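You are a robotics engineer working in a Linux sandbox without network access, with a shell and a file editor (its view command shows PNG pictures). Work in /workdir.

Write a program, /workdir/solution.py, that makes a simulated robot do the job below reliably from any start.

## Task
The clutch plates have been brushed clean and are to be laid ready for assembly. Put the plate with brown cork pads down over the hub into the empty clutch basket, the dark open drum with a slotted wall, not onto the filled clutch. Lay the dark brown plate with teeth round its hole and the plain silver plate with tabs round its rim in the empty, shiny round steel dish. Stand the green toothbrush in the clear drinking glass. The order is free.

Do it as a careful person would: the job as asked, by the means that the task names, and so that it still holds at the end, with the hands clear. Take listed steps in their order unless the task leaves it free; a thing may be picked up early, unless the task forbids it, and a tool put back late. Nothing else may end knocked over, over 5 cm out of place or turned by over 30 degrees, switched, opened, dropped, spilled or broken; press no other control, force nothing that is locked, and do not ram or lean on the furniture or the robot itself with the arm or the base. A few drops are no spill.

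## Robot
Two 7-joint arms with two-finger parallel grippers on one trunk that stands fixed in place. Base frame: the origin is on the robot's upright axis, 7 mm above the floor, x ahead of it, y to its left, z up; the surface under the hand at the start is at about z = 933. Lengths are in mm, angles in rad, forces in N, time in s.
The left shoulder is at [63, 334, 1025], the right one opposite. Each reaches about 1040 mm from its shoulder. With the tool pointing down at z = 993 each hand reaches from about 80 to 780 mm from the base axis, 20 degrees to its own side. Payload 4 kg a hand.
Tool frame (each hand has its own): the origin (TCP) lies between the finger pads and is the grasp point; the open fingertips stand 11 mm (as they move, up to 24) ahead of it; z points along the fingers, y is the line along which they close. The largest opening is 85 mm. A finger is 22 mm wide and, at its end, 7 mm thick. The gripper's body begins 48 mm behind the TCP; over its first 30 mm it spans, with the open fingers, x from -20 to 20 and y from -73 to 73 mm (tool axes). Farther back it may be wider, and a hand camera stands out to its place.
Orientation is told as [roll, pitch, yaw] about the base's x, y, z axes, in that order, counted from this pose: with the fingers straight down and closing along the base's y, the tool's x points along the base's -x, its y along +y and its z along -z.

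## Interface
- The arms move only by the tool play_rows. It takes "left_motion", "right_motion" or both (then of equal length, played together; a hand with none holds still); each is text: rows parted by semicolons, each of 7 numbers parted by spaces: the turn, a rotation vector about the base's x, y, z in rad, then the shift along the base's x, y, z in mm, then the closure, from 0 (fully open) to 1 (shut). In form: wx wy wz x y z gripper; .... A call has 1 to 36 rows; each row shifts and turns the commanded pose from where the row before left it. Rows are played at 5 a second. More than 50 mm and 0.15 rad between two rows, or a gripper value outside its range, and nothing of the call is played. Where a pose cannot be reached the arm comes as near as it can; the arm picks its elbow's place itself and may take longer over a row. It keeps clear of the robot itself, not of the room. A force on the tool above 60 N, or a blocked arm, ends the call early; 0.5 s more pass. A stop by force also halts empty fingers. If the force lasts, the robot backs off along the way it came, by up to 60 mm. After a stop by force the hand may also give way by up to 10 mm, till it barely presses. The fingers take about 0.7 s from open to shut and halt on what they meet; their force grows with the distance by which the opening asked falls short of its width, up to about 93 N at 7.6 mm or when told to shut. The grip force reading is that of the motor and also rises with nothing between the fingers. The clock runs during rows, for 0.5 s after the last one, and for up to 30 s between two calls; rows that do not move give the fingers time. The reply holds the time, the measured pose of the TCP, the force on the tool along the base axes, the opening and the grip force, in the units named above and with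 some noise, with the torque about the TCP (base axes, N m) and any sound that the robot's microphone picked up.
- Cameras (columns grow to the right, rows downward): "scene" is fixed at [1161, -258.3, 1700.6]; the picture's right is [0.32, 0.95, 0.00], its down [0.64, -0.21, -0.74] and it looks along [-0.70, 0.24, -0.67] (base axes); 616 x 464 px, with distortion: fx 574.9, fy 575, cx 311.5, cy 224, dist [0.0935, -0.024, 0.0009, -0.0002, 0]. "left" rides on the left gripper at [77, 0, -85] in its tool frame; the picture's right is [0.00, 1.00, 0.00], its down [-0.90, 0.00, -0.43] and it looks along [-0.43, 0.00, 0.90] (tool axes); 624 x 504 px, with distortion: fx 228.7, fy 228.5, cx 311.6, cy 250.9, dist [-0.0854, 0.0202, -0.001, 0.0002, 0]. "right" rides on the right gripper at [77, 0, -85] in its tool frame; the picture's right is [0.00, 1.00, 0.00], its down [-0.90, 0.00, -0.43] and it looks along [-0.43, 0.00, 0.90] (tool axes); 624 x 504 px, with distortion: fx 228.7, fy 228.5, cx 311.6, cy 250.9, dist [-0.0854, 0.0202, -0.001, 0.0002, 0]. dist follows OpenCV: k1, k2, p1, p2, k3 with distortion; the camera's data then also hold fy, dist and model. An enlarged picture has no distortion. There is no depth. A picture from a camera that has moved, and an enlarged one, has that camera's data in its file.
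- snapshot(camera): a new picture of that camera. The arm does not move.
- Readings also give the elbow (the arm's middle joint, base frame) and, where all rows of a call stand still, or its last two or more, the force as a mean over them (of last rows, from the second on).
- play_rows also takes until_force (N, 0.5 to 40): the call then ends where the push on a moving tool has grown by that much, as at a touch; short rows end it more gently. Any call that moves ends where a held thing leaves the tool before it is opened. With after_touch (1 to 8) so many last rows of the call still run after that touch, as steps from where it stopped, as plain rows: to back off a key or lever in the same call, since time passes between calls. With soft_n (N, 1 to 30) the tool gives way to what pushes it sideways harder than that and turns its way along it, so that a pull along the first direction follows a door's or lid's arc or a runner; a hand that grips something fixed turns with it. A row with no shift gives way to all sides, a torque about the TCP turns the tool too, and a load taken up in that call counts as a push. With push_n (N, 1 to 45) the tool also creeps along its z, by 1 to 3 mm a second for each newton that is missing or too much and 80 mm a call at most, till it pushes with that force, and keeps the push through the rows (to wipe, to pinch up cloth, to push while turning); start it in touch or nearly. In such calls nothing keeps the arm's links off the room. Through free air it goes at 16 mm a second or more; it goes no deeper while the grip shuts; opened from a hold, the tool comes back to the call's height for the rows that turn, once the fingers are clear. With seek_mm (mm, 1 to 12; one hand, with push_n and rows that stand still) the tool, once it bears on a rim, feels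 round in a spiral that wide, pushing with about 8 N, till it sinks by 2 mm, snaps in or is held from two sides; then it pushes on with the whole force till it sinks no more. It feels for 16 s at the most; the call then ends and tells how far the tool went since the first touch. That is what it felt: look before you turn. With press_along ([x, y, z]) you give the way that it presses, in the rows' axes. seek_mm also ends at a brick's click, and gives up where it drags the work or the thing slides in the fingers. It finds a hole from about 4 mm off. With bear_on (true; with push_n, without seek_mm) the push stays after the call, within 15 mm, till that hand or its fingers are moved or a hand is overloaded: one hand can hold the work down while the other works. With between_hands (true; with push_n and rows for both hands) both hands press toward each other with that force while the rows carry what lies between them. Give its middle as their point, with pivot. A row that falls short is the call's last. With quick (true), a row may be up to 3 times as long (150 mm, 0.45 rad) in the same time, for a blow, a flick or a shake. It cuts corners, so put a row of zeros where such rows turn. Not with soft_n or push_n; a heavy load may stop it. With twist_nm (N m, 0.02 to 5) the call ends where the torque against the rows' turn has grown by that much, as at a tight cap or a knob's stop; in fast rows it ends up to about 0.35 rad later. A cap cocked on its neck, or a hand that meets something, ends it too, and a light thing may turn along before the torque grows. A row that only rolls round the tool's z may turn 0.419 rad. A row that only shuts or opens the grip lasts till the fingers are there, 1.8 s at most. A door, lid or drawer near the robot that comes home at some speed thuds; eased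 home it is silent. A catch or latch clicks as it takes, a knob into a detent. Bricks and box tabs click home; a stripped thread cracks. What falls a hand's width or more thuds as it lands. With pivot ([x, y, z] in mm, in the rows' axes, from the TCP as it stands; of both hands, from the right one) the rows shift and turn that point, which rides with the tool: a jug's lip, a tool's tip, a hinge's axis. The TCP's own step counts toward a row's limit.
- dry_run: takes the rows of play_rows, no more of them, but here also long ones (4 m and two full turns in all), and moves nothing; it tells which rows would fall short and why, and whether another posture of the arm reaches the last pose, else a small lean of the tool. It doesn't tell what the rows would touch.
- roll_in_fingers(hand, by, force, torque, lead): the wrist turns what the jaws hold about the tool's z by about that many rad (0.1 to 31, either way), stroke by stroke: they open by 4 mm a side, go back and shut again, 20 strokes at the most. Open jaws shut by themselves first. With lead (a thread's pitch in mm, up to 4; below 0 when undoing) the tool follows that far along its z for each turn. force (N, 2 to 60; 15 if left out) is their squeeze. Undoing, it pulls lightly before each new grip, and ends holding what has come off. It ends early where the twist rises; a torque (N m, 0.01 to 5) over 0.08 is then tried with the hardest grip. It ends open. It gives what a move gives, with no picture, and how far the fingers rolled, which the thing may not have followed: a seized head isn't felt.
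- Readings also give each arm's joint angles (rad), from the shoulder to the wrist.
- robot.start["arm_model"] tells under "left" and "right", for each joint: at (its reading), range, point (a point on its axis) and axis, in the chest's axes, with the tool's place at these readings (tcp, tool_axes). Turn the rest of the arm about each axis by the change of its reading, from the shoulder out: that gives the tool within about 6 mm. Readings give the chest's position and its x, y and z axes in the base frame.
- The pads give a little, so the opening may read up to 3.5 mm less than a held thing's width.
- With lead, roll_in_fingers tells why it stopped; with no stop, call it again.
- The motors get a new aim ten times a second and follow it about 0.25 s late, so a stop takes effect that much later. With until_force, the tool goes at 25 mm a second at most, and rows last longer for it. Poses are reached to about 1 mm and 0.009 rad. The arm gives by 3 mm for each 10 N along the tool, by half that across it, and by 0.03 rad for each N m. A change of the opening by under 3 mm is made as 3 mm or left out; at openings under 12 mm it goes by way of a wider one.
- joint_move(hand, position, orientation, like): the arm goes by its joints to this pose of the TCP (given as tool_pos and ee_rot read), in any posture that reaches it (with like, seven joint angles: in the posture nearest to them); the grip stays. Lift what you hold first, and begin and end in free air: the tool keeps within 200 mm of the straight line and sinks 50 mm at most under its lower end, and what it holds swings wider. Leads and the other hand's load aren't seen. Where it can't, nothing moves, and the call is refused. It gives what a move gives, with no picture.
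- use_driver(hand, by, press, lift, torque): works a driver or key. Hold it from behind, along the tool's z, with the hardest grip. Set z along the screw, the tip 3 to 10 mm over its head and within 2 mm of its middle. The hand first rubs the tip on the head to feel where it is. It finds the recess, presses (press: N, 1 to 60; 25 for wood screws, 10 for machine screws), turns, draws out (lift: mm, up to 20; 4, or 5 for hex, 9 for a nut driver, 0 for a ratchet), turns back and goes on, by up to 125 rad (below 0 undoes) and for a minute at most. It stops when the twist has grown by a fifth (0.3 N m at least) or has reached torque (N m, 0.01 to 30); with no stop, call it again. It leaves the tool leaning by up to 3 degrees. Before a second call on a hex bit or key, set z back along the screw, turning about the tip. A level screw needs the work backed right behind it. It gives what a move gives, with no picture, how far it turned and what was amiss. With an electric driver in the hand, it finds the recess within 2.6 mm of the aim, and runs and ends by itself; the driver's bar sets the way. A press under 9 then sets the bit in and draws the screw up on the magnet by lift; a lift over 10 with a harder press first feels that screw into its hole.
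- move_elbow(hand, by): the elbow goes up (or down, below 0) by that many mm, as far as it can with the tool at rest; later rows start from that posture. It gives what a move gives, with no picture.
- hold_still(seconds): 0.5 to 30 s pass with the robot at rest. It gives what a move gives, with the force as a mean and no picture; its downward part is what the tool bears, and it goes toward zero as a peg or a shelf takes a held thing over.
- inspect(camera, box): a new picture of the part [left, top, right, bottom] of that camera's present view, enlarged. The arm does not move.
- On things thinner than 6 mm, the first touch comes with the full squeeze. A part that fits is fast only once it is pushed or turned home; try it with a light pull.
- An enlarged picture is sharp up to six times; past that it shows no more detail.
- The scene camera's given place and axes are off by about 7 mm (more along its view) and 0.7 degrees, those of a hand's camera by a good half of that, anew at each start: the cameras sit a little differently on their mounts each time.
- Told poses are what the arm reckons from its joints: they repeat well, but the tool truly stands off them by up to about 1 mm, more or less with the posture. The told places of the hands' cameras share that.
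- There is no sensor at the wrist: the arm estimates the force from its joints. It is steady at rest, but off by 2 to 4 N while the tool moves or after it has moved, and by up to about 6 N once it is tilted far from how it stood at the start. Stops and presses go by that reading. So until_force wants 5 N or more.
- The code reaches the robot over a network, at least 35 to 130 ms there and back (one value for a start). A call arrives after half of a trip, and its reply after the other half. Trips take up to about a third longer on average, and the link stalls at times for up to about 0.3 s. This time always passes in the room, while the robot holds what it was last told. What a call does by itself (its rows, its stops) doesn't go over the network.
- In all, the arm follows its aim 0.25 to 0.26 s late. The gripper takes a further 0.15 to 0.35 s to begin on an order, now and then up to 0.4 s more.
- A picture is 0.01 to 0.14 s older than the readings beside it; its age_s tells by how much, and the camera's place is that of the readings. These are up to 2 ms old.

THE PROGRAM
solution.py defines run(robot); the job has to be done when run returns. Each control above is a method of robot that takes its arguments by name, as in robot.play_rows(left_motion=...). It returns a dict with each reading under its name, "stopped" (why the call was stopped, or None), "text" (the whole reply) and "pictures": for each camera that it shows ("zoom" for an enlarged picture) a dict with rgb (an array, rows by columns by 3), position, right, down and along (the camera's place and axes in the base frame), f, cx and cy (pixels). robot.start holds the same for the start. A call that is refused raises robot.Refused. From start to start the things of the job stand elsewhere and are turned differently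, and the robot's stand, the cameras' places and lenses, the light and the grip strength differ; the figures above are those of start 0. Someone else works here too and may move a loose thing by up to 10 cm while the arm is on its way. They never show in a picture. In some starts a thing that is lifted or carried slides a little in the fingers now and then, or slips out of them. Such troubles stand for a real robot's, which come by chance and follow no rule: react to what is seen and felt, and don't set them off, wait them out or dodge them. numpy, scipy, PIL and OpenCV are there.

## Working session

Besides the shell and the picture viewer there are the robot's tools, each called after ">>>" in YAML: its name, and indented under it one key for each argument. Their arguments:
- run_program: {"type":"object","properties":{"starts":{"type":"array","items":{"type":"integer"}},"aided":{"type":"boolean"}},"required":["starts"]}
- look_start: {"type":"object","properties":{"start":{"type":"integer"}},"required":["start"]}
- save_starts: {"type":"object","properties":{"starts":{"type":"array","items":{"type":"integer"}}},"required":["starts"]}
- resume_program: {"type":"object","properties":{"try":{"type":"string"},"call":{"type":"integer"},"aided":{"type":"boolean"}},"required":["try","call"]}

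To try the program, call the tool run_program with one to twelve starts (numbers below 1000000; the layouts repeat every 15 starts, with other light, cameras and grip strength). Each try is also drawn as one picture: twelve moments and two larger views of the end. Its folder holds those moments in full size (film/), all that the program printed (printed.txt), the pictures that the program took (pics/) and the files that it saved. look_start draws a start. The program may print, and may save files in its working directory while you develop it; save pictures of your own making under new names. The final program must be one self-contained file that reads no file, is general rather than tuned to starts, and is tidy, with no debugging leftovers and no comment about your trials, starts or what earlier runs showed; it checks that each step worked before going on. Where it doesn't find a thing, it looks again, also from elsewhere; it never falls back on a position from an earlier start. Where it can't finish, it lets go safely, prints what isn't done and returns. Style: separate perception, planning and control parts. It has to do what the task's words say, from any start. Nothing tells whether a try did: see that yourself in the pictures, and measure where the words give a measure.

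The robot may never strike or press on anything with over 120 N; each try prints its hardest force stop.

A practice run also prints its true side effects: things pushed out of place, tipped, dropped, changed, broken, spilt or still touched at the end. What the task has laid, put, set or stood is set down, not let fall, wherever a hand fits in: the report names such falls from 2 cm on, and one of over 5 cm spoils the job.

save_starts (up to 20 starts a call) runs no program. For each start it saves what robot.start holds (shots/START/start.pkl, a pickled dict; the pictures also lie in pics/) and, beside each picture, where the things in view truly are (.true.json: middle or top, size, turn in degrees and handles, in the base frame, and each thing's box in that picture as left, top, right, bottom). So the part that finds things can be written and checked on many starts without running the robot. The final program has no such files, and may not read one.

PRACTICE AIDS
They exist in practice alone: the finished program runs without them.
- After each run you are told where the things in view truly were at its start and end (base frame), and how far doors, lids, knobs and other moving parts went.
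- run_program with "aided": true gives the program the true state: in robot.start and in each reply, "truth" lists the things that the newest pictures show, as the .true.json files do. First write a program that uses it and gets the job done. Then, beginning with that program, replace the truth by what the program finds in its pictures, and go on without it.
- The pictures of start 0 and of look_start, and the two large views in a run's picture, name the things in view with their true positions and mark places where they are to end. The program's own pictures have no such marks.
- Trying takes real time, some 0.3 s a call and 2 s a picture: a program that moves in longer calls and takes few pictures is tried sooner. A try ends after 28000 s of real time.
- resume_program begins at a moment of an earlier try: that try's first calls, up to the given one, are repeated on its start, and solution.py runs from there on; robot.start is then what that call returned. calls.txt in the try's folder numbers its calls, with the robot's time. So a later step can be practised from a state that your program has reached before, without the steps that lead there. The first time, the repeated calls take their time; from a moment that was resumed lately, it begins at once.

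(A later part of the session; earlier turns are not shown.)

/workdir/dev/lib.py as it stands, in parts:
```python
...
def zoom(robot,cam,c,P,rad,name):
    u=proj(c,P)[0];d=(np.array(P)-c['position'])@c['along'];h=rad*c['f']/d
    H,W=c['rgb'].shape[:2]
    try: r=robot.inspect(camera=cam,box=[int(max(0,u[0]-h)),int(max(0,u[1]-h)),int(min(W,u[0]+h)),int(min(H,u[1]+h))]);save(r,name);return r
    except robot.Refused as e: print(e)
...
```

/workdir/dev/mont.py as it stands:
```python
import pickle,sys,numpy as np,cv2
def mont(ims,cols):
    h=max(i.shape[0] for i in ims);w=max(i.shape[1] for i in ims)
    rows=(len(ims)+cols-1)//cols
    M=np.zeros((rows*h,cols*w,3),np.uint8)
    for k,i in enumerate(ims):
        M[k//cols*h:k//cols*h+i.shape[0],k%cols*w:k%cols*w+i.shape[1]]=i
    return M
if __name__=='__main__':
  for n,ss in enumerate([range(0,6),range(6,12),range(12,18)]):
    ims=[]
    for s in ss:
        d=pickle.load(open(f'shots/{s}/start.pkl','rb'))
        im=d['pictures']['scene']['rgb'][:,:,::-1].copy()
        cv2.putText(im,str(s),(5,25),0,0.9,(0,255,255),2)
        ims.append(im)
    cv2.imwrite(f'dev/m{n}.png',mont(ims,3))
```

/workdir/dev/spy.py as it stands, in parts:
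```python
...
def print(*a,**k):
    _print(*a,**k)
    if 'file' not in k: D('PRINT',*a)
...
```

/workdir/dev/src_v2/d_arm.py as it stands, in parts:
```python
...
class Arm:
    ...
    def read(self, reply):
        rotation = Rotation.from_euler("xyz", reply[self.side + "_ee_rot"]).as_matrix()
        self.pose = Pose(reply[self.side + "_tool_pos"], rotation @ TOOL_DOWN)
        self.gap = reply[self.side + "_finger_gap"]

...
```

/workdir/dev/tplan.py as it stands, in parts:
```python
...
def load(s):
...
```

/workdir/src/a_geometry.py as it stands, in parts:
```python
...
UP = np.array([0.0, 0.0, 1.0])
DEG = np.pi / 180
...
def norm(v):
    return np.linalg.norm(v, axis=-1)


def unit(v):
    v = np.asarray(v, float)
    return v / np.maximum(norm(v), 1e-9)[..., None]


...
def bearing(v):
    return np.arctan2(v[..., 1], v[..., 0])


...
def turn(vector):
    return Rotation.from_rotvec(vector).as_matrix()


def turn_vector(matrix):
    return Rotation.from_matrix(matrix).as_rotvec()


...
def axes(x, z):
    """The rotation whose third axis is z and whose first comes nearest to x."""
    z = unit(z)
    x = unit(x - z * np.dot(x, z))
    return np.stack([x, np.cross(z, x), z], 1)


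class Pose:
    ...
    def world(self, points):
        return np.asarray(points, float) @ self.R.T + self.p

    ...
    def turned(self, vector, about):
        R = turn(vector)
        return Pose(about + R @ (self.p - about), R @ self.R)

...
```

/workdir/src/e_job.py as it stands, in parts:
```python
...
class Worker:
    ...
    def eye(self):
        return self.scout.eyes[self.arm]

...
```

```bash
cd /workdir && cat > dev/tr.py <<'EOF'
import pickle,sys,numpy as np
np.set_printoptions(precision=2,suppress=True,linewidth=200)
T=pickle.load(open(f'runs/{sys.argv[1]}/trace.pkl','rb'))
lo,hi=(int(sys.argv[2]),int(sys.argv[3])) if len(sys.argv)>3 else (0,9999)
for t in T:
    r=t['r']
    if not lo<=t['n']<=hi: continue
    h='right' if 'right_motion' in t['kw'] or t['kw'].get('hand')=='right' else 'left'
    short=[k for k in r if 'reach' in k]
    if 'travel' in t['lab'] or short or t['call']!='play_rows':
        print(t['n'],h[0],t['call'][:5],'<'.join(x for x in t['lab'].split('<') if x not in('travel','face'))[:22].ljust(22),np.array(r[h+'_joint angles']),'el',np.int32(r[h+'_elbow']),'p',np.int32(r[h+'_tool_pos']),'SHORT' if short else '',(r['stopped'] or '')[:40])
EOF
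python3 dev/tr.py 021_start24 | head -90; grep -n '!' runs/021_start2*/debug.txt | cut -c1-330
```

```text
1 r play_ rest<scan              [-0.26  0.08  0.82  1.15 -0.06  1.94  1.05] el [  96 -347 1444] p [ 247 -599 1247]  
2 l play_ scan<survey            [ 0.21 -0.35 -0.01  1.63 -0.01  1.6   0.01] el [ -80  365 1419] p [ 290  274 1212]  
7 l play_ scan<survey            [ 0.16  0.37  0.07  0.9  -0.03  1.61  0.02] el [ 211  311 1417] p [ 588  263 1211]  
12 l play_ scan<survey            [ 0.47  0.3  -0.1   1.16  0.04  1.2  -0.03] el [ 175  278 1425] p [ 556   33 1182]  
15 l play_ sight<is_real          [-0.    0.64 -0.33  0.96 -0.26  1.28  1.05] el [ 310  337 1363] p [ 661  100 1095]  
17 l play_ scan<survey            [ 0.45  0.04 -0.41  1.32  0.02  1.52 -0.02] el [  76  329 1444] p [ 325   31 1212]  
22 l play_ scan<survey            [ 0.81  0.39 -0.52  1.09  0.27  1.24 -0.16] el [ 174  220 1414] p [ 325 -203 1182]  
25 l play_ sight<is_real          [ 1.25  0.83 -0.3   0.41  0.51  1.47 -0.52] el [ 162   39 1310] p [ 319 -365 1151]  
27 l play_ sight<calibrate        [ 0.7   0.54 -0.05  1.16  0.24  1.42 -1.48] el [ 227  195 1386] p [ 501   16 1045]  
29 l play_ sight<calibrate        [ 1.14  0.31  0.05  2.07  1.2   0.81 -2.08] el [ 118  215 1426] p [444  40 991]  
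31 l play_ sight<calibrate        [ 0.29  0.45 -0.45  0.99  0.19  1.74 -0.13] el [ 234  285 1404] p [ 474   88 1150]  
33 l play_ sight<calibrate        [-0.73  0.36 -1.02  1.84 -0.29  0.73  1.12] el [ 161  431 1421] p [ 496  146 1037]  
35 l play_ sight<calibrate        [-0.07  0.66 -0.8   1.13  0.27  1.44  1.13] el [ 313  355 1360] p [ 550  100 1045]  
37 l play_ sight<examine          [-0.32 -0.06 -0.52  1.75 -0.04  1.18  0.05] el [  32  327 1445] p [ 414  242 1106]  
39 l play_ map_block<locate       [-0.32 -0.04 -0.52  1.78 -0.04  1.14  0.04] el [  37  329 1445] p [ 417  245 1093]  
41 l play_ sight<examine          [ 0.43  0.52 -0.78  1.19  0.43  1.32 -0.29] el [ 250  250 1392] p [ 426 -100 1095]  
43 l play_ map_block<locate       [ 0.42  0.52 -0.78  1.22  0.43  1.28 -0.29] el [ 249  253 1391] p [ 428  -96 1084]  
45 l play_ sight<examine          [ 0.22  0.72 -0.62  0.83  0.45  1.42 -0.21] el [ 330  276 1343] p [ 644   44 1078]  
47 l play_ sight<examine          [-0.45 -0.05 -0.63  1.77 -0.05  1.14  0.06] el [  35  325 1445] p [ 417  245 1093]  
49 l play_ map_block<locate       [-0.45 -0.04 -0.63  1.78 -0.05  1.14  0.06] el [  36  325 1445] p [ 418  246 1092]  
51 l play_ pick<attempt<work_at   [-0.67  0.24 -0.61  1.66 -0.4   1.34  1.73] el [ 131  393 1434] p [ 435  240 1080]  
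81 l play_ bring_down<place<attem [ 0.25  0.59 -0.26  1.25 -0.08  0.84  0.3 ] el [ 285  278 1376] p [ 653   13 1031]  
89 l play_ sight<examine          [ 0.41  0.65 -0.08  0.86  0.04  1.37 -0.02] el [ 296  234 1359] p [ 643   48 1078]  
91 l play_ sight<examine          [ 0.4   0.67 -0.08  0.89  0.04  1.33 -0.02] el [ 301  233 1356] p [ 649   50 1062]  
93 l play_ sight<examine          [ 0.41  0.65 -0.08  0.86  0.05  1.37 -0.03] el [ 295  232 1359] p [ 643   48 1078]  
95 l play_ sight<examine          [ 0.72  0.43 -0.22  1.24  0.11  1.23 -0.08] el [ 193  219 1408] p [ 428  -94 1084]  
97 l play_ map_block<locate       [ 0.72  0.43 -0.22  1.24  0.11  1.23 -0.08] el [ 193  220 1407] p [ 428  -94 1082]  
99 l play_ pick<attempt<work_at   [ 1.    0.39  0.03  1.41  0.39  0.96 -0.89] el [ 152  196 1413] p [ 467 -100 1071]  
159 l play_ bring_down<place<attem [ 0.38  0.56 -0.1   1.28  0.21  0.8  -0.13] el [ 269  251 1381] p [ 683   64 1031]  
167 l play_ sight<examine          [ 0.38  0.66 -0.15  0.86  0.11  1.37 -0.06] el [ 300  239 1358] p [ 643   50 1077]  
169 l play_ sight<examine          [ 0.38  0.67 -0.16  0.9   0.11  1.32 -0.05] el [ 303  238 1355] p [ 646   45 1061]  
171 l play_ sight<examine          [ 0.35  0.25 -0.21  1.52  0.07  1.12 -0.06] el [ 158  299 1432] p [ 485   91 1073]  
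173 l play_ sight<examine          [ 0.14  0.43 -0.07  1.36  0.04  1.08 -0.03] el [ 235  311 1406] p [ 613  228 1038]  
175 l play_ pick<attempt<work_at   [ 0.83  0.64  0.49  1.39  0.55  0.88 -1.43] el [ 235  148 1360] p [ 683  188 1023]  
187 l play_ bring_down<place<attem [-0.68  0.88 -1.44  1.7   0.27  0.82  0.95] el [ 302  538 1298] p [ 493   72 1028]  
207 l play_ sight<examine          [-0.11  0.34 -0.87  1.48  0.34  1.19 -0.27] el [ 194  353 1423] p [ 484   92 1085]  
209 l play_ sight<examine          [ 1.03  0.91 -0.79  0.43  0.72  1.44 -0.17] el [ 235   50 1285] p [ 349 -368 1115]  
212 l play_ sight<examine          [-0.09  0.09 -1.15  1.86  0.12  0.98 -0.1 ] el [  93  342 1443] p [ 267    8 1044]  
214 l play_ pick<attempt<work_at   [ 0.34  0.55 -1.06  1.49  0.48  1.39 -0.06] el [ 263  267 1387] p [ 304  -38 1023]  
225 l play_ bring_down<place<attem [ 1.1   1.07 -0.77  0.06  0.75  2.03  0.32] el [ 231    6 1231] p [ 343 -251 1064] SHORT 
227 l play_ recover<work_at<run    [ 0.34  0.56 -1.04  1.53  0.5   1.33 -0.09] el [ 269  265 1384] p [ 306  -38 1003]  
232 l play_ sight<examine          [ 0.99  0.89 -0.82  0.49  0.73  1.42 -0.19] el [ 244   61 1292] p [ 355 -361 1116]  
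235 l play_ sight<examine          [-0.15  0.11 -1.21  1.86  0.14  0.98 -0.13] el [  97  345 1444] p [ 274   11 1044]  
237 l play_ <genexpr><side_views   [ 0.69  0.26 -0.83  1.42  0.39  1.54 -1.59] el [ 145  268 1432] p [ 217  -41 1120]  
239 l play_ <genexpr><side_views   [-0.65  0.95 -1.8   1.65  0.44  1.33  0.93] el [ 321  546 1273] p [ 374  104 1069]  
241 l play_ pick<attempt<work_at   [ 0.31  0.57 -1.12  1.48  0.52  1.41 -0.11] el [ 275  270 1382] p [ 307  -39 1024]  
252 l play_ bring_down<place<attem [ 1.1   1.07 -0.79  0.05  0.77  2.03  0.32] el [ 231    5 1230] p [ 345 -251 1064] SHORT 
254 l play_ recover<work_at<run    [ 0.33  0.58 -1.07  1.53  0.51  1.34 -0.1 ] el [ 276  267 1381] p [ 306  -39 1003]  
258 l play_ sight<examine          [ 0.99  0.91 -0.87  0.46  0.77  1.44 -0.18] el [ 246   57 1286] p [ 354 -362 1114]  
261 l play_ sight<examine          [-0.22  0.15 -1.32  1.87  0.2   0.98 -0.18] el [ 114  352 1442] p [ 273   11 1041]  
263 l play_ <genexpr><side_views   [ 0.62  0.28 -0.94  1.43  0.42  1.54 -1.62] el [ 157  270 1430] p [ 217  -41 1117]  
265 l play_ <genexpr><side_views   [-0.66  0.92 -1.77  1.66  0.41  1.31  0.96] el [ 315  543 1284] p [ 373  104 1067]  
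267 l play_ pick<attempt<work_at   [ 0.33  0.56 -1.09  1.48  0.5   1.4  -0.09] el [ 271  267 1383] p [ 306  -39 1023]  
278 l play_ bring_down<place<attem [ 1.08  1.06 -0.79  0.1   0.75  2.01  0.3 ] el [ 238   12 1236] p [ 344 -249 1064] SHORT 
280 l play_ recover<work_at<run    [ 0.34  0.57 -1.06  1.52  0.5   1.35 -0.09] el [ 273  265 1381] p [ 307  -38 1003]  
285 l play_ sight<examine          [ 1.    0.91 -0.85  0.45  0.77  1.44 -0.18] el [ 243   56 1286] p [ 354 -362 1115]  
288 l play_ sight<examine          [-0.18  0.11 -1.25  1.86  0.15  0.98 -0.14] el [  99  346 1443] p [ 273   11 1044]  
290 l play_ <genexpr><side_views   [ 0.68  0.27 -0.86  1.42  0.4   1.55 -1.6 ] el [ 148  269 1431] p [ 217  -41 1120]  
292 l play_ <genexpr><side_views   [-0.63  1.   -1.86  1.66  0.51  1.36  0.86] el [ 337  548 1255] p [ 374  104 1068]  
294 l play_ pick<attempt<work_at   [ 0.29  0.6  -1.18  1.48  0.56  1.43 -0.14] el [ 285  271 1374] p [ 308  -39 1024]  
305 l play_ bring_down<place<attem [ 1.1   1.07 -0.84  0.06  0.82  2.03  0.32] el [ 234    5 1229] p [ 345 -250 1062] SHORT 
306 l joint swing_to<bring_down<pl [ 1.13  0.65  0.12  0.42 -0.09  2.05  0.38] el [ 173  102 1360] p [ 298 -152 1201]  
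307 l joint swing_to<bring_down<pl [ 0.95  0.77 -0.14  0.76 -0.62  0.73  0.83] el [ 232   95 1327] p [ 384 -453 1200]  
308 l play_ bring_down<place<attem [ 0.92  0.78 -0.21  0.9  -0.66  0.61  0.95] el [ 244   99 1325] p [ 385 -454 1150]  
315 l play_ sight<examine          [ 1.28  0.82  0.48  0.52 -0.42  1.37  0.13] el [ 153   34 1309] p [ 355 -362 1115]  
318 l play_ <genexpr><side_views   [ 1.68  0.54  0.67  1.07 -0.2   1.04 -0.22] el [  43  112 1385] p [ 289 -309 1149]  
320 l play_ <genexpr><side_views   [ 0.79  0.85 -0.09  0.41 -0.45  1.55  0.96] el [ 284  109 1304] p [ 429 -283 1148]  
322 l play_ rest<run<run<<module>  [-0.24  0.1   0.85  1.13 -0.08  1.95  1.06] el [ 102  347 1443] p [ 251  599 1249]  
runs/021_start24/debug.txt:81:296.3 #225   ! play_rows None [('left hand out of reach, approached as far as the a', 'row 12 (row 12: joint 4, 6 at its end (1 is at the shoulder); short by 14.0 mm and 0.0 rad)')]
runs/021_start24/debug.txt:92:344.0 #252   ! play_rows None [('left hand out of reach, approached as far as the a', 'row 12 (row 12: joint 4, 6 at its end (1 is at the shoulder); short by 14.0 mm and 0.0 rad)')]
runs/021_start24/debug.txt:103:390.5 #278   ! play_rows None [('left hand out of reach, approached as far as the a', 'row 12 (row 12: joint 6 at its end (1 is at the shoulder); short by 14.0 mm and 0.0 rad)')]
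runs/021_start24/debug.txt:114:434.6 #305   ! play_rows None [('left hand out of reach, approached as far as the a', 'row 12 (row 12: joint 6 at its end (1 is at the shoulder); short by 16.0 mm and 0.0 rad)')]
runs/021_start24/debug.txt:115:438.3 #306   ! joint_move None []
runs/021_start24/debug.txt:116:442.8 #307   ! joint_move None []
```

```bash
cd /workdir && cat dev/data.py && cat > dev/ik.py <<'EOF'
class IK:
    def __init__(s,st,h):
        m=st['arm_model'][h];s.q0=np.array(m['at']);s.rg=np.array(m['range']);c=np.array(st['chest position'])
        s.P=np.array(m['point'])+c;s.A=unit(np.array(m['axis']));s.T=Pose(np.array(m['tcp'])+c,np.array(m['tool_axes']).T)
    def fk(s,q):
        X=Pose(np.zeros(3));P=[];A=[]
        for p,a,d in zip(s.P,s.A,q-s.q0):
            P.append(X.world(p));A.append(X.R@a);X=X@Pose(np.zeros(3)).turned(a*d,p)
        return X@s.T,np.array(P),np.array(A)
    def go(s,q,T,W=np.ones(7)):
        q=q.copy()
        for i in range(12):
            X,P,A=s.fk(q);e=np.r_[(T.p-X.p)/1000,0.3*turn_vector(T.R@X.R.T)]
            if norm(e)<2e-4: break
            J=np.vstack([np.cross(A,X.p-P).T/1000,0.3*A.T])*W
            for _ in range(3):
                dq=W*(J.T@np.linalg.solve(J@J.T+2e-5*np.eye(6),e));dq*=min(1,.3/abs(dq).max())
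                hit=((q+dq<s.rg[:,0])&(q<=s.rg[:,0]+1e-6))|((q+dq>s.rg[:,1])&(q>=s.rg[:,1]-1e-6))
                if not hit.any(): break
                J[:,hit]=0
            q=np.clip(q+dq,*s.rg.T)
        return q,norm(e)*1000
    def swivel(s,q):
        X,P,A=s.fk(q);F=axes(UP,P[5]-P[1]);return bearing((P[3]-P[1])@F)/DEG
EOF
cat > dev/tik.py <<'EOF'
exec(open('/workdir/dev/data.py').read());exec(open('dev/ik.py').read())
np.set_printoptions(precision=2,suppress=True,linewidth=200)
for run,sh in(('021_start24',9),('021_start21',6)):
    T=pickle.load(open(f'runs/{run}/trace.pkl','rb'));st=pickle.load(open(f'shots/{sh}/start.pkl','rb'));K=IK(st,'left')
    for a,b in itertools.pairwise(T):
        if 'left_motion' in b['kw'] and 'travel' in b['lab']:
            q=np.array(a['r']['left_joint angles']);X=K.fk(q)[0];q1=q;tot=0
            for row in b['kw']['left_motion'].split(';'):
                v=np.float64(row.split());X=Pose(X.p+v[3:6],turn(v[:3])@X.R);q1,e=K.go(q1,X);tot+=norm(v[:3])
            qt=np.array(b['r']['left_joint angles'])
            if tot>1: print(b['n'],'turn %.1f'%tot,'sw %d -> %d model %d'%(K.swivel(q),K.swivel(qt),K.swivel(q1)),'%.2f'%abs(q1-qt).max())
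EOF
python3 dev/tik.py
```

```text
import pickle,json,glob,time,sys,os
for f in ('a_geometry','b_perception','c_planning'): exec(open('/workdir/src/%s.py'%f).read())
sys.path.insert(0,'/workdir/dev')
from mont import mont
def readpic(f):
    c=json.load(open(f[:-4]+'.json'));c={k:(np.array(v) if isinstance(v,list) else v) for k,v in c.items()};c['rgb']=cv2.imread(f)[:,:,::-1].copy();return c
def true_thing(e,k):
    o=e['T'][k]
    return Thing(k,Pose(o['centre'][:2]+[o['foot_top_z'][0]],turn(UP*o['yaw']*DEG)),o['size'][0]/111.6 if k==CORK else o['size'][1]/109.6 if k==BASKET else 1)
def entries(run):
    L=pickle.load(open(run+'/log.pkl','rb'));fs=sorted(glob.glob(run+'/pics/*zoom.png'))
    if os.path.basename(run)<'012': fs=[f for f in fs if cv2.imread(f).shape[0]>480]
    for e,f in zip(L,fs): e['file']=f;e['id']=os.path.basename(f)[:3]
    return L
def view_of(e,corr=None):
    b=np.vstack(hand_balls(e["gap"],webbed=False));b[:,:3]=Pose(e['p'],e['R']).world(b[:,:3])
    return View(readpic(e['file']),corr or Pose(np.zeros(3)),b)
def draw(v,ms=(),txt='',gamma=0.7):
    im=((v.rgb[:,:,::-1]/255)**gamma*255).astype(np.uint8).copy();im[v.free<.5,0]=160
    for m in ms:
        u=v.project(m.thing.pose.world(OUTLINES[m.thing.kind].edges[:,:3]*m.thing.scale))
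        for p,ok in zip(u,m.borne_out): cv2.circle(im,tuple(int(x) for x in np.clip(p*8,-9999,9999)),6,(0,255,0) if ok else (0,0,255),-1,cv2.LINE_AA,3)
    cv2.putText(im,txt,(5,20),0,.6,(0,255,255),2);return im
np.set_printoptions(precision=2,suppress=True,linewidth=200)
2 turn 2.9 sw 0 -> 2 model 1 0.01
27 turn 1.6 sw -17 -> -2 model -2 0.01
31 turn 1.0 sw 0 -> -15 model -3 0.36
37 turn 1.5 sw -31 -> 3 model 3 0.03
51 turn 1.4 sw 2 -> -10 model -9 0.04
187 turn 2.2 sw 18 -> -58 model -46 0.27
207 turn 1.2 sw -58 -> -19 model -20 0.01
225 turn 1.2 sw -33 -> -56 model -87 1.22
237 turn 1.1 sw -7 -> -15 model -19 0.11
239 turn 2.2 sw -15 -> -75 model -23 0.84
252 turn 1.2 sw -35 -> -59 model -93 1.17
263 turn 1.1 sw -11 -> -18 model -19 0.02
265 turn 2.2 sw -18 -> -72 model -49 0.35
278 turn 1.2 sw -34 -> -51 model -83 1.23
290 turn 1.1 sw -7 -> -16 model -19 0.09
292 turn 2.2 sw -16 -> -80 model -28 0.77
305 turn 1.2 sw -39 -> -60 model -96 1.15
322 turn 2.0 sw -7 -> 8 model 9 0.06
2 turn 2.9 sw -11 -> -10 model -10 0.01
13 turn 1.0 sw 36 -> 16 model 17 0.03
22 turn 1.1 sw 19 -> 20 model 20 0.02
26 turn 1.0 sw 13 -> 16 model 23 0.27
32 turn 1.6 sw 29 -> 44 model 41 0.03
46 turn 1.6 sw 51 -> -14 model -13 0.03
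51 turn 1.3 sw -12 -> -18 model -18 0.01
57 turn 1.6 sw 14 -> 46 model -18 1.23
102 turn 2.3 sw 43 -> 9 model 9 0.01
214 turn 1.3 sw -19 -> -2 model -4 0.23
219 turn 1.0 sw -22 -> 2 model 2 0.01
221 turn 1.7 sw 2 -> 0 model 0 0.01
232 turn 1.2 sw -1 -> -16 model -17 0.02
244 turn 1.4 sw 2 -> -20 model -1 0.67
246 turn 1.8 sw -20 -> 0 model 0 0.08
```

```bash
cd /workdir && awk '$2>185 && $2<275' runs/020_start21/calls.txt | tr '\n' '|' | sed 's/play_rows/p/g;s/inspect/i/g;s/ s / /g'; echo; python3 - <<'EOF'
import json,glob,numpy as np
for f in sorted(glob.glob('runs/020_start21/pics/*zoom.json'))[45:75]:
    c=json.load(open(f));print(f[-14:-10],c.get('time_s'),np.int32(c['position']),np.round(c['along'],2),np.round(c['right'],2))
EOF
```

```text
140 185.4 p|141 186.6 p|142 188.6 p|143 188.7 i|144 192.1 p|145 192.2 i|146 192.3 i|147 194.0 p|148 196.2 p|149 196.3 i|150 198.0 p|151 199.5 p|152 201.5 p|153 201.6 i|154 202.8 p|155 202.9 i|156 204.7 p|157 204.8 i|158 207.6 p|159 207.7 i|160 210.7 p|161 210.8 i|162 213.6 p|163 213.6 i|164 214.8 p|165 215.6 p|166 216.4 p|167 219.1 p|168 220.8 p|169 222.6 p|170 223.9 p|171 224.0 i|172 225.7 p|173 227.1 p|174 229.7 p|175 231.2 p|176 233.1 p|177 235.7 p|178 235.8 i|179 238.6 p|180 238.7 i|181 241.1 p|182 241.2 i|183 244.0 p|184 244.1 i|185 245.3 p|186 246.1 p|187 246.9 p|188 249.4 p|189 251.1 p|190 252.7 p|191 254.1 p|192 254.2 i|193 259.2 p|194 263.7 p|195 266.3 p|196 268.1 p|197 269.7 p|198 272.3 p|199 272.4 i|
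/156 None [ 456   31 1123] [ 0.08 -0.02 -1.  ] [-0.2  -0.98 -0.  ]
/164 None [ 459   32 1124] [ 0.07 -0.02 -1.  ] [-0.25 -0.97  0.  ]
/169 None [ 459   29 1134] [ 0.08 -0.02 -1.  ] [-0.26 -0.96 -0.  ]
/172 None [ 670  146 1143] [ 0.13 -0.   -0.99] [-0.81 -0.57 -0.1 ]
/173 None [ 670  146 1143] [ 0.13 -0.   -0.99] [-0.81 -0.57 -0.1 ]
/176 None [ 681  128 1097] [ 0.12 -0.   -0.99] [-0.81 -0.57 -0.1 ]
/180 None [ 651  135 1180] [-0.17  0.06 -0.98] [-0.31 -0.95 -0.01]
/183 None [ 649  131 1164] [-0.17  0.06 -0.98] [-0.32 -0.95 -0.01]
/185 None [ 490  170 1176] [-0.17  0.07 -0.98] [-0.34 -0.94 -0.01]
/187 None [ 829  250 1138] [-0.19  0.03 -0.98] [-0.11 -0.99 -0.01]
/189 None [ 790  239 1139] [ 0.2  -0.27 -0.94] [-0.81 -0.59  0.  ]
/192 None [ 790  239 1094] [ 0.2  -0.27 -0.94] [-0.81 -0.59  0.  ]
/200 None [ 791  236 1089] [ 0.19 -0.27 -0.94] [-0.81 -0.59  0.  ]
/208 None [ 492  170 1176] [-0.17  0.07 -0.98] [-0.35 -0.94 -0.  ]
/211 None [ 831  250 1142] [-0.18  0.02 -0.98] [-0.11 -0.99 -0.  ]
/213 None [ 823  211 1138] [ 0.33  0.04 -0.94] [ 0.1  -0.99 -0.01]
/215 None [ 824  210 1092] [ 0.33  0.04 -0.94] [ 0.1  -0.99 -0.01]
/224 None [ 822  211 1089] [ 0.33  0.03 -0.94] [ 0.1 -1.  -0. ]
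/232 None [ 495  170 1178] [-0.16  0.06 -0.99] [-0.33 -0.94 -0.01]
/234 None [ 837  254 1143] [-0.17  0.02 -0.98] [-0.08 -1.   -0.  ]
/236 None [ 831  214 1139] [ 0.34  0.04 -0.94] [ 0.14 -0.99  0.01]
/239 None [ 831  214 1092] [ 0.34  0.04 -0.94] [ 0.14 -0.99  0.01]
/253 None [ 828  213 1089] [ 0.32  0.04 -0.95] [ 0.13 -0.99 -0.  ]
/255 None [ 451  178 1142] [ 0.03 -0.31 -0.95] [-1.   -0.03 -0.02]
/256 None [ 451  178 1142] [ 0.03 -0.31 -0.95] [-1.   -0.03 -0.02]
/259 None [ 454  174 1128] [ 0.02 -0.28 -0.96] [-1.   -0.03 -0.01]
/260 None [ 454  174 1128] [ 0.02 -0.28 -0.96] [-1.   -0.03 -0.01]
/264 None [ 492  168 1191] [-0.17  0.07 -0.98] [-0.35 -0.94 -0.  ]
/270 None [ 441 -200 1233] [-0.11  0.14 -0.98] [-0.81 -0.58  0.01]
/271 None [ 678  860 1716] [-0.19 -0.78 -0.6 ] [-0.97  0.23  0.  ]
```

```bash
cd /workdir && cat > solution.py <<'EOF'
import numpy as np
def show(r):
    print(r['clock'], np.round(r['left_joint angles'],2), np.int32(r['left_elbow']), r['left_tool_pos'], r['left_ee_rot'], r['left_finger_gap'], r['stopped'] if 'stopped' in r else '')
def run(robot):
    show(robot.start)
    for by in (100,400,50):
        try:
            r=robot.move_elbow(hand='left',by=by);show(r);print([ (k,r[k]) for k in r if k not in robot.start and 'left_' not in k and 'right_' not in k])
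        except robot.Refused as e: print('refused',e)
    raise SystemExit
EOF
```

```text
(no output)
```

>>> resume_program:
  try: "020_start21"
  call: 170
  aided: true

```text
start 21: the program ran to its end; ended at 230 s after 3 calls; force stops 0; side effects: cork plate is still touched; picture: runs/022_start21/film.png
truly, at the start (base frame, mm): cork-lined clutch plate middle [830.0, 246.0, 943.0], turned 6.0 degrees; clutch basket top [495.0, 167.0, 944.0], turned -88.0 degrees; toothed clutch plate middle [432.0, -35.0, 987.0], turned -88.0 degrees; steel parts dish middle [656.0, 133.0, 962.0], turned -88.0 degrees; tabbed clutch plate middle [429.0, 336.0, 992.0], turned -88.0 degrees; green toothbrush middle [300.0, 337.0, 948.0], turned -91.0 degrees; tumbler middle [441.0, -204.0, 987.0], turned -60.0 degrees; wood offcut middle [432.0, -35.0, 964.0], turned 2.0 degrees; wood offcut middle [458.0, 346.0, 966.0], turned -88.0 degrees; empty clutch basket middle [495.0, 167.0, 966.0], turned -88.0 degrees; hardwood board middle [688.0, -74.0, 947.0], turned -88.0 degrees; red rag middle [710.0, -44.0, 958.0], its own corners [[573.0, -11.0, 953.0], [652.0, -139.0, 954.0], [830.0, -118.0, 952.0], [721.0, 56.0, 953.0]], 54% lying open
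truly, at the end (base frame, mm): cork-lined clutch plate middle [831.0, 247.0, 953.0], turned 6.0 degrees; clutch basket top [495.0, 167.0, 944.0], turned -88.0 degrees; toothed clutch plate middle [653.0, 129.0, 957.0], turned -130.0 degrees; steel parts dish middle [656.0, 133.0, 962.0], turned -88.0 degrees; tabbed clutch plate middle [660.0, 133.0, 956.0], turned -49.0 degrees; green toothbrush middle [300.0, 337.0, 948.0], turned -91.0 degrees; tumbler middle [441.0, -204.0, 987.0], turned -60.0 degrees; assembled clutch middle [923.0, 112.0, 968.0], turned -76.0 degrees; carburettor body middle [901.0, 391.0, 971.0], turned -110.0 degrees; gear cluster middle [987.0, 237.0, 985.0], turned -88.0 degrees; idle screw of the near carburettor middle [932.0, 377.0, 995.0], turned to 0.0 degrees (shut 0.0, open 720.0); carburettor body middle [1026.0, 389.0, 971.0], turned -88.0 degrees; red rag middle [710.0, -44.0, 958.0], its own corners [[573.0, -11.0, 953.0], [652.0, -139.0, 954.0], [830.0, -118.0, 952.0], [721.0, 56.0, 953.0]], 54% lying open; empty clutch basket middle [495.0, 167.0, 966.0], turned -88.0 degrees; hardwood board middle [688.0, -74.0, 947.0], turned -88.0 degrees; wood offcut middle [458.0, 346.0, 966.0], turned -88.0 degrees
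truly, parts that move: idle screw of the near carburettor turns from 0 (shut) to 720 (open) degrees: 0 at the start, 0 to 0 on the way, 0 at the end
223.9 [ 2.54 -1.4   1.34  1.09  1.2   1.14  0.46] [ 406  557 1101] [794.8, 233.4, 974.7] [0.004, 0.779, 2.201] 19.9 None
226.1 [ 2.53 -1.16  1.83  1.09  0.62  0.89  0.7 ] [ 381  540 1198] [794.3, 233.8, 974.8] [0.002, 0.779, 2.201] 19.9 None
[]
229.3 [ 2.82 -0.87  2.81  1.07 -0.54  0.9   1.36] [ 370  413 1298] [794.5, 233.6, 975.0] [-0.002, 0.773, 2.195] 19.9 None
[('left hand out of reach, approached as far as the arm can', 'row 1')]
230.2 [ 2.82 -0.87  2.81  1.08 -0.54  0.9   1.36] [ 370  413 1298] [794.4, 233.8, 974.8] [-0.002, 0.773, 2.198] 19.9 None
[('left hand out of reach, approached as far as the arm can', 'row 1')]
```

```bash
cd /workdir && python3 dev/tr.py 021_start21 | cut -c1-125; python3 dev/tr.py 021_start23 | cut -c1-125 | awk '{print}' | tail -16
```

```text
1 r play_ rest<scan              [-0.2   0.09  0.89  1.14 -0.07  1.94  1.07] el [ 101 -345 1442] p [ 248 -599 1247]  
2 l play_ scan<survey            [ 0.59 -0.37  0.17  1.63  0.11  1.61 -0.17] el [ -62  417 1418] p [ 290  274 1211]  
7 l play_ scan<survey            [ 0.35  0.38  0.43  0.91 -0.19  1.62  0.12] el [ 210  281 1415] p [ 588  263 1210]  
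11 l play_ sight<is_real          [ 1.27  0.59  1.08  1.32 -0.14  1.13 -0.81] el [ 138  106 1372] p [ 581   97 1085]  
13 l play_ scan<survey            [ 0.98  0.33  0.68  1.19 -0.29  1.23  0.2 ] el [ 144  218 1422] p [ 556   33 1183]  
15 l play_ scan<survey            [ 1.33  0.01  0.51  1.35 -0.01  1.52  0.01] el [  68  323 1444] p [ 325   32 1212]  
20 l play_ sight<is_real          [ 1.58  0.52  0.58  1.07  0.15  1.31 -0.97] el [  63  119 1389] p [ 357 -186 1137]  
22 l play_ sight<calibrate        [ 1.17  0.39  0.84  1.51 -0.09  1.29 -1.23] el [ 130  180 1412] p [ 463  128 1045]  
24 l play_ sight<calibrate        [ 1.92  0.24  0.96  2.29  1.03  0.71 -2.07] el [  32  229 1432] p [403 143 991]  
26 l play_ sight<calibrate        [ 1.04  0.23  0.92  1.34 -0.18  1.66  0.21] el [ 117  247 1432] p [ 426  194 1151]  
28 l play_ sight<calibrate        [ 0.84  0.    1.14  2.09 -0.74  0.98  1.66] el [  72  331 1446] p [ 437  255 1037]  
30 l play_ sight<calibrate        [ 0.79  0.46  1.07  1.51 -0.6   1.48  1.9 ] el [ 199  199 1400] p [ 498  220 1045]  
32 l play_ sight<examine          [ 1.69  0.49  2.36  1.92 -0.51  1.38  0.72] el [  52  129 1395] p [ 373  335 1098]  
34 l play_ map_block<locate       [ 1.69  0.49  2.36  1.93 -0.51  1.37  0.73] el [  51  128 1394] p [ 371  334 1093]  
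36 l play_ sight<examine          [ 1.77  0.63  1.74  1.59 -0.79  1.45  0.72] el [  23   80 1362] p [ 394    3 1085]  
38 l play_ map_block<locate       [ 1.78  0.62  1.75  1.6  -0.79  1.45  0.73] el [  21   82 1363] p [ 391    4 1085]  
40 l play_ sight<examine          [ 0.99  0.76  1.51  1.24 -0.93  1.55  0.6 ] el [ 230   87 1323] p [ 604  151 1080]  
42 l play_ sight<examine          [ 1.57  0.55  2.35  1.93 -0.58  1.44  0.83] el [  75  105 1380] p [ 370  335 1095]  
44 l play_ map_block<locate       [ 1.57  0.56  2.35  1.93 -0.58  1.44  0.83] el [  76  103 1380] p [ 371  335 1093]  
46 l play_ pick<attempt<work_at   [ 1.74 -0.23  2.08  1.74 -0.3   1.45  1.94] el [  90  417 1435] p [ 387  342 1081]  
51 l play_ sight<examine          [ 3.05 -0.48  2.51  1.24  0.33  1.25 -0.19] el [ 251  330 1399] p [ 601  151 1080]  
53 l play_ sight<examine          [ 2.29  0.28  2.62  1.93 -0.24  1.21  0.37] el [  -5  228 1428] p [ 369  336 1095]  
55 l play_ map_block<locate       [ 2.28  0.2   2.59  1.88 -0.18  1.18  0.28] el [  16  253 1437] p [ 393  352 1093]  
57 l play_ pick<attempt<work_at   [ 1.4   0.56  1.63  1.7  -0.04  1.36 -1.38] el [ 111  105 1376] p [ 409  347 1081]  
102 l play_ bring_down<place<attem [ 0.33  0.48  0.33  1.43 -0.6   0.9   1.06] el [ 248  272 1397] p [ 666  173 1032]  
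110 l play_ sight<examine          [ 0.67  0.47  0.6   1.23 -0.31  1.26  0.21] el [ 217  215 1398] p [ 604  151 1079]  
112 l play_ sight<examine          [ 0.67  0.48  0.59  1.27 -0.32  1.21  0.23] el [ 219  212 1395] p [ 604  146 1063]  
114 l play_ sight<examine          [ 0.66  0.47  0.59  1.23 -0.31  1.25  0.22] el [ 217  215 1398] p [ 604  152 1079]  
116 l play_ sight<examine          [ 1.09  0.18  0.38  1.58 -0.08  1.13  0.07] el [  99  265 1438] p [ 392    5 1084]  
118 l play_ map_block<locate       [ 1.09  0.18  0.38  1.58 -0.08  1.13  0.08] el [ 102  263 1437] p [ 394    5 1082]  
120 l play_ pick<attempt<work_at   [ 1.37  0.17  0.55  1.74  0.28  0.84 -0.77] el [  80  255 1439] p [ 435    3 1070]  
172 l play_ bring_down<place<attem [-0.08  0.51 -0.26  1.39 -0.27  0.84  0.99] el [ 264  352 1392] p [ 667  173 1032]  
180 l play_ sight<examine          [ 0.35  0.43  0.05  1.23 -0.02  1.21  0.01] el [ 227  275 1407] p [ 603  153 1079]  
182 l play_ sight<examine          [ 0.35  0.44  0.04  1.28 -0.02  1.16  0.02] el [ 230  273 1406] p [ 602  149 1062]  
184 l play_ sight<examine          [0.36 0.04 0.01 1.75 0.   1.07 0.  ] el [  80  327 1444] p [ 442  189 1075]  
186 l play_ sight<examine          [ 0.13  0.9   0.12  0.5  -0.1   1.47  0.04] el [ 389  293 1285] p [ 778  257 1036]  
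188 l play_ pick<attempt<work_at   [-0.3   0.85 -0.39  0.98 -0.45  0.96  1.22] el [ 358  428 1306] p [ 795  234 1025]  
200 l play_ bring_down<place<attem [-0.76  0.44 -0.81  1.84 -0.56  1.02  1.85] el [ 182  456 1407] p [ 456  176 1026]  
214 l play_ sight<examine          [-0.02  0.07 -0.4   1.7   0.04  1.12 -0.03] el [  87  336 1445] p [ 443  187 1085]  
216 l play_ sight<examine          [ 0.69  0.59 -0.57  0.89  0.36  1.48 -0.18] el [ 241  187 1376] p [ 412 -158 1130]  
219 l play_ sight<examine          [-0.14 -0.27 -0.05  2.05 -0.02  1.31  0.04] el [ -51  320 1430] p [ 268  341 1054]  
221 l play_ pick<attempt<work_at   [ 0.21 -0.02 -0.27  2.05  0.4   1.34  0.98] el [  49  338 1445] p [ 300  334 1027]  
232 l play_ bring_down<place<attem [ 0.64  0.53 -0.45  1.04  0.1   1.03  0.22] el [ 231  209 1389] p [ 450 -226 1153]  
239 l play_ sight<examine          [ 0.8   0.54 -0.32  0.92  0.2   1.45 -0.1 ] el [ 213  181 1387] p [ 410 -157 1130]  
242 l play_ <genexpr><side_views   [ 1.53  0.34  0.14  1.29  0.53  1.28 -1.24] el [  70  190 1421] p [ 293 -164 1151]  
244 l play_ <genexpr><side_views   [ 0.02  0.42 -0.7   1.27 -0.26  1.21  1.07] el [ 227  333 1410] p [ 454  -48 1151]  
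246 l play_ rest<run<run<<module>  [-0.87  0.09  0.11  1.1  -0.01  1.96  0.98] el [  80  362 1444] p [ 249  600 1251]  
145 l play_ bring_down<place<attem [ 0.69  0.54  0.51  1.38 -0.08  0.78 -0.21] el [ 233  194 1382] p [ 686  148 1027]  
153 l play_ sight<examine          [ 0.48  0.61  0.35  0.98 -0.22  1.33  0.12] el [ 276  223 1370] p [ 658  131 1074]  
155 l play_ sight<examine          [ 0.49  0.61  0.34  1.   -0.22  1.29  0.12] el [ 278  221 1367] p [ 660  128 1060]  
157 l play_ sight<examine          [ 0.62  0.19  0.33  1.61 -0.08  1.1   0.07] el [ 129  288 1438] p [ 496  167 1070]  
159 l play_ sight<examine          [ 0.23  0.67  0.43  0.99 -0.3   1.27  0.16] el [ 318  276 1352] p [ 710  309 1038]  
161 l play_ pick<attempt<work_at   [ 0.8   0.86  1.03  1.23 -0.05  0.92 -1.05] el [ 291  103 1294] p [ 727  322 1021]  
173 l play_ bring_down<place<attem [-0.55  0.75 -0.86  1.39 -0.25  1.08  1.52] el [ 296  485 1337] p [ 586  159 1025]  
182 l play_ sight<examine          [ 0.12  0.19 -0.29  1.57  0.07  1.12 -0.05] el [ 140  325 1438] p [ 495  168 1082]  
184 l play_ sight<examine          [ 0.88  0.72 -0.44  0.76  0.35  1.24 -0.15] el [ 239  120 1341] p [ 421 -293 1111]  
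187 l play_ sight<examine          [ 0.25 -0.02 -0.3   1.93 -0.02  0.96  0.03] el [  52  338 1445] p [ 369  133 1040]  
189 l play_ pick<attempt<work_at   [ 0.41  0.18 -0.11  1.76 -0.08  1.02 -2.63] el [ 130  305 1439] p [ 415  102 1022]  
205 l play_ bring_down<place<attem [ 0.71  0.77 -0.68  0.9   0.47  0.72 -0.02] el [ 283  146 1330] p [ 464 -375 1144]  
212 l play_ sight<examine          [ 0.88  0.73 -0.48  0.73  0.4   1.26 -0.16] el [ 242  118 1339] p [ 421 -295 1113]  
215 l play_ <genexpr><side_views   [ 1.38  0.72 -0.14  0.68  0.64  1.47 -1.09] el [ 118   60 1343] p [ 314 -307 1146]  
217 l play_ <genexpr><side_views   [ 0.43  0.79 -0.8   0.68  0.11  1.38  0.82] el [ 333  213 1322] p [ 486 -206 1146]  
219 l play_ rest<run<run<<module>  [-0.98  0.08 -0.02  1.12  0.    1.94  0.97] el [  74  362 1444] p [ 247  600 1248]  
```

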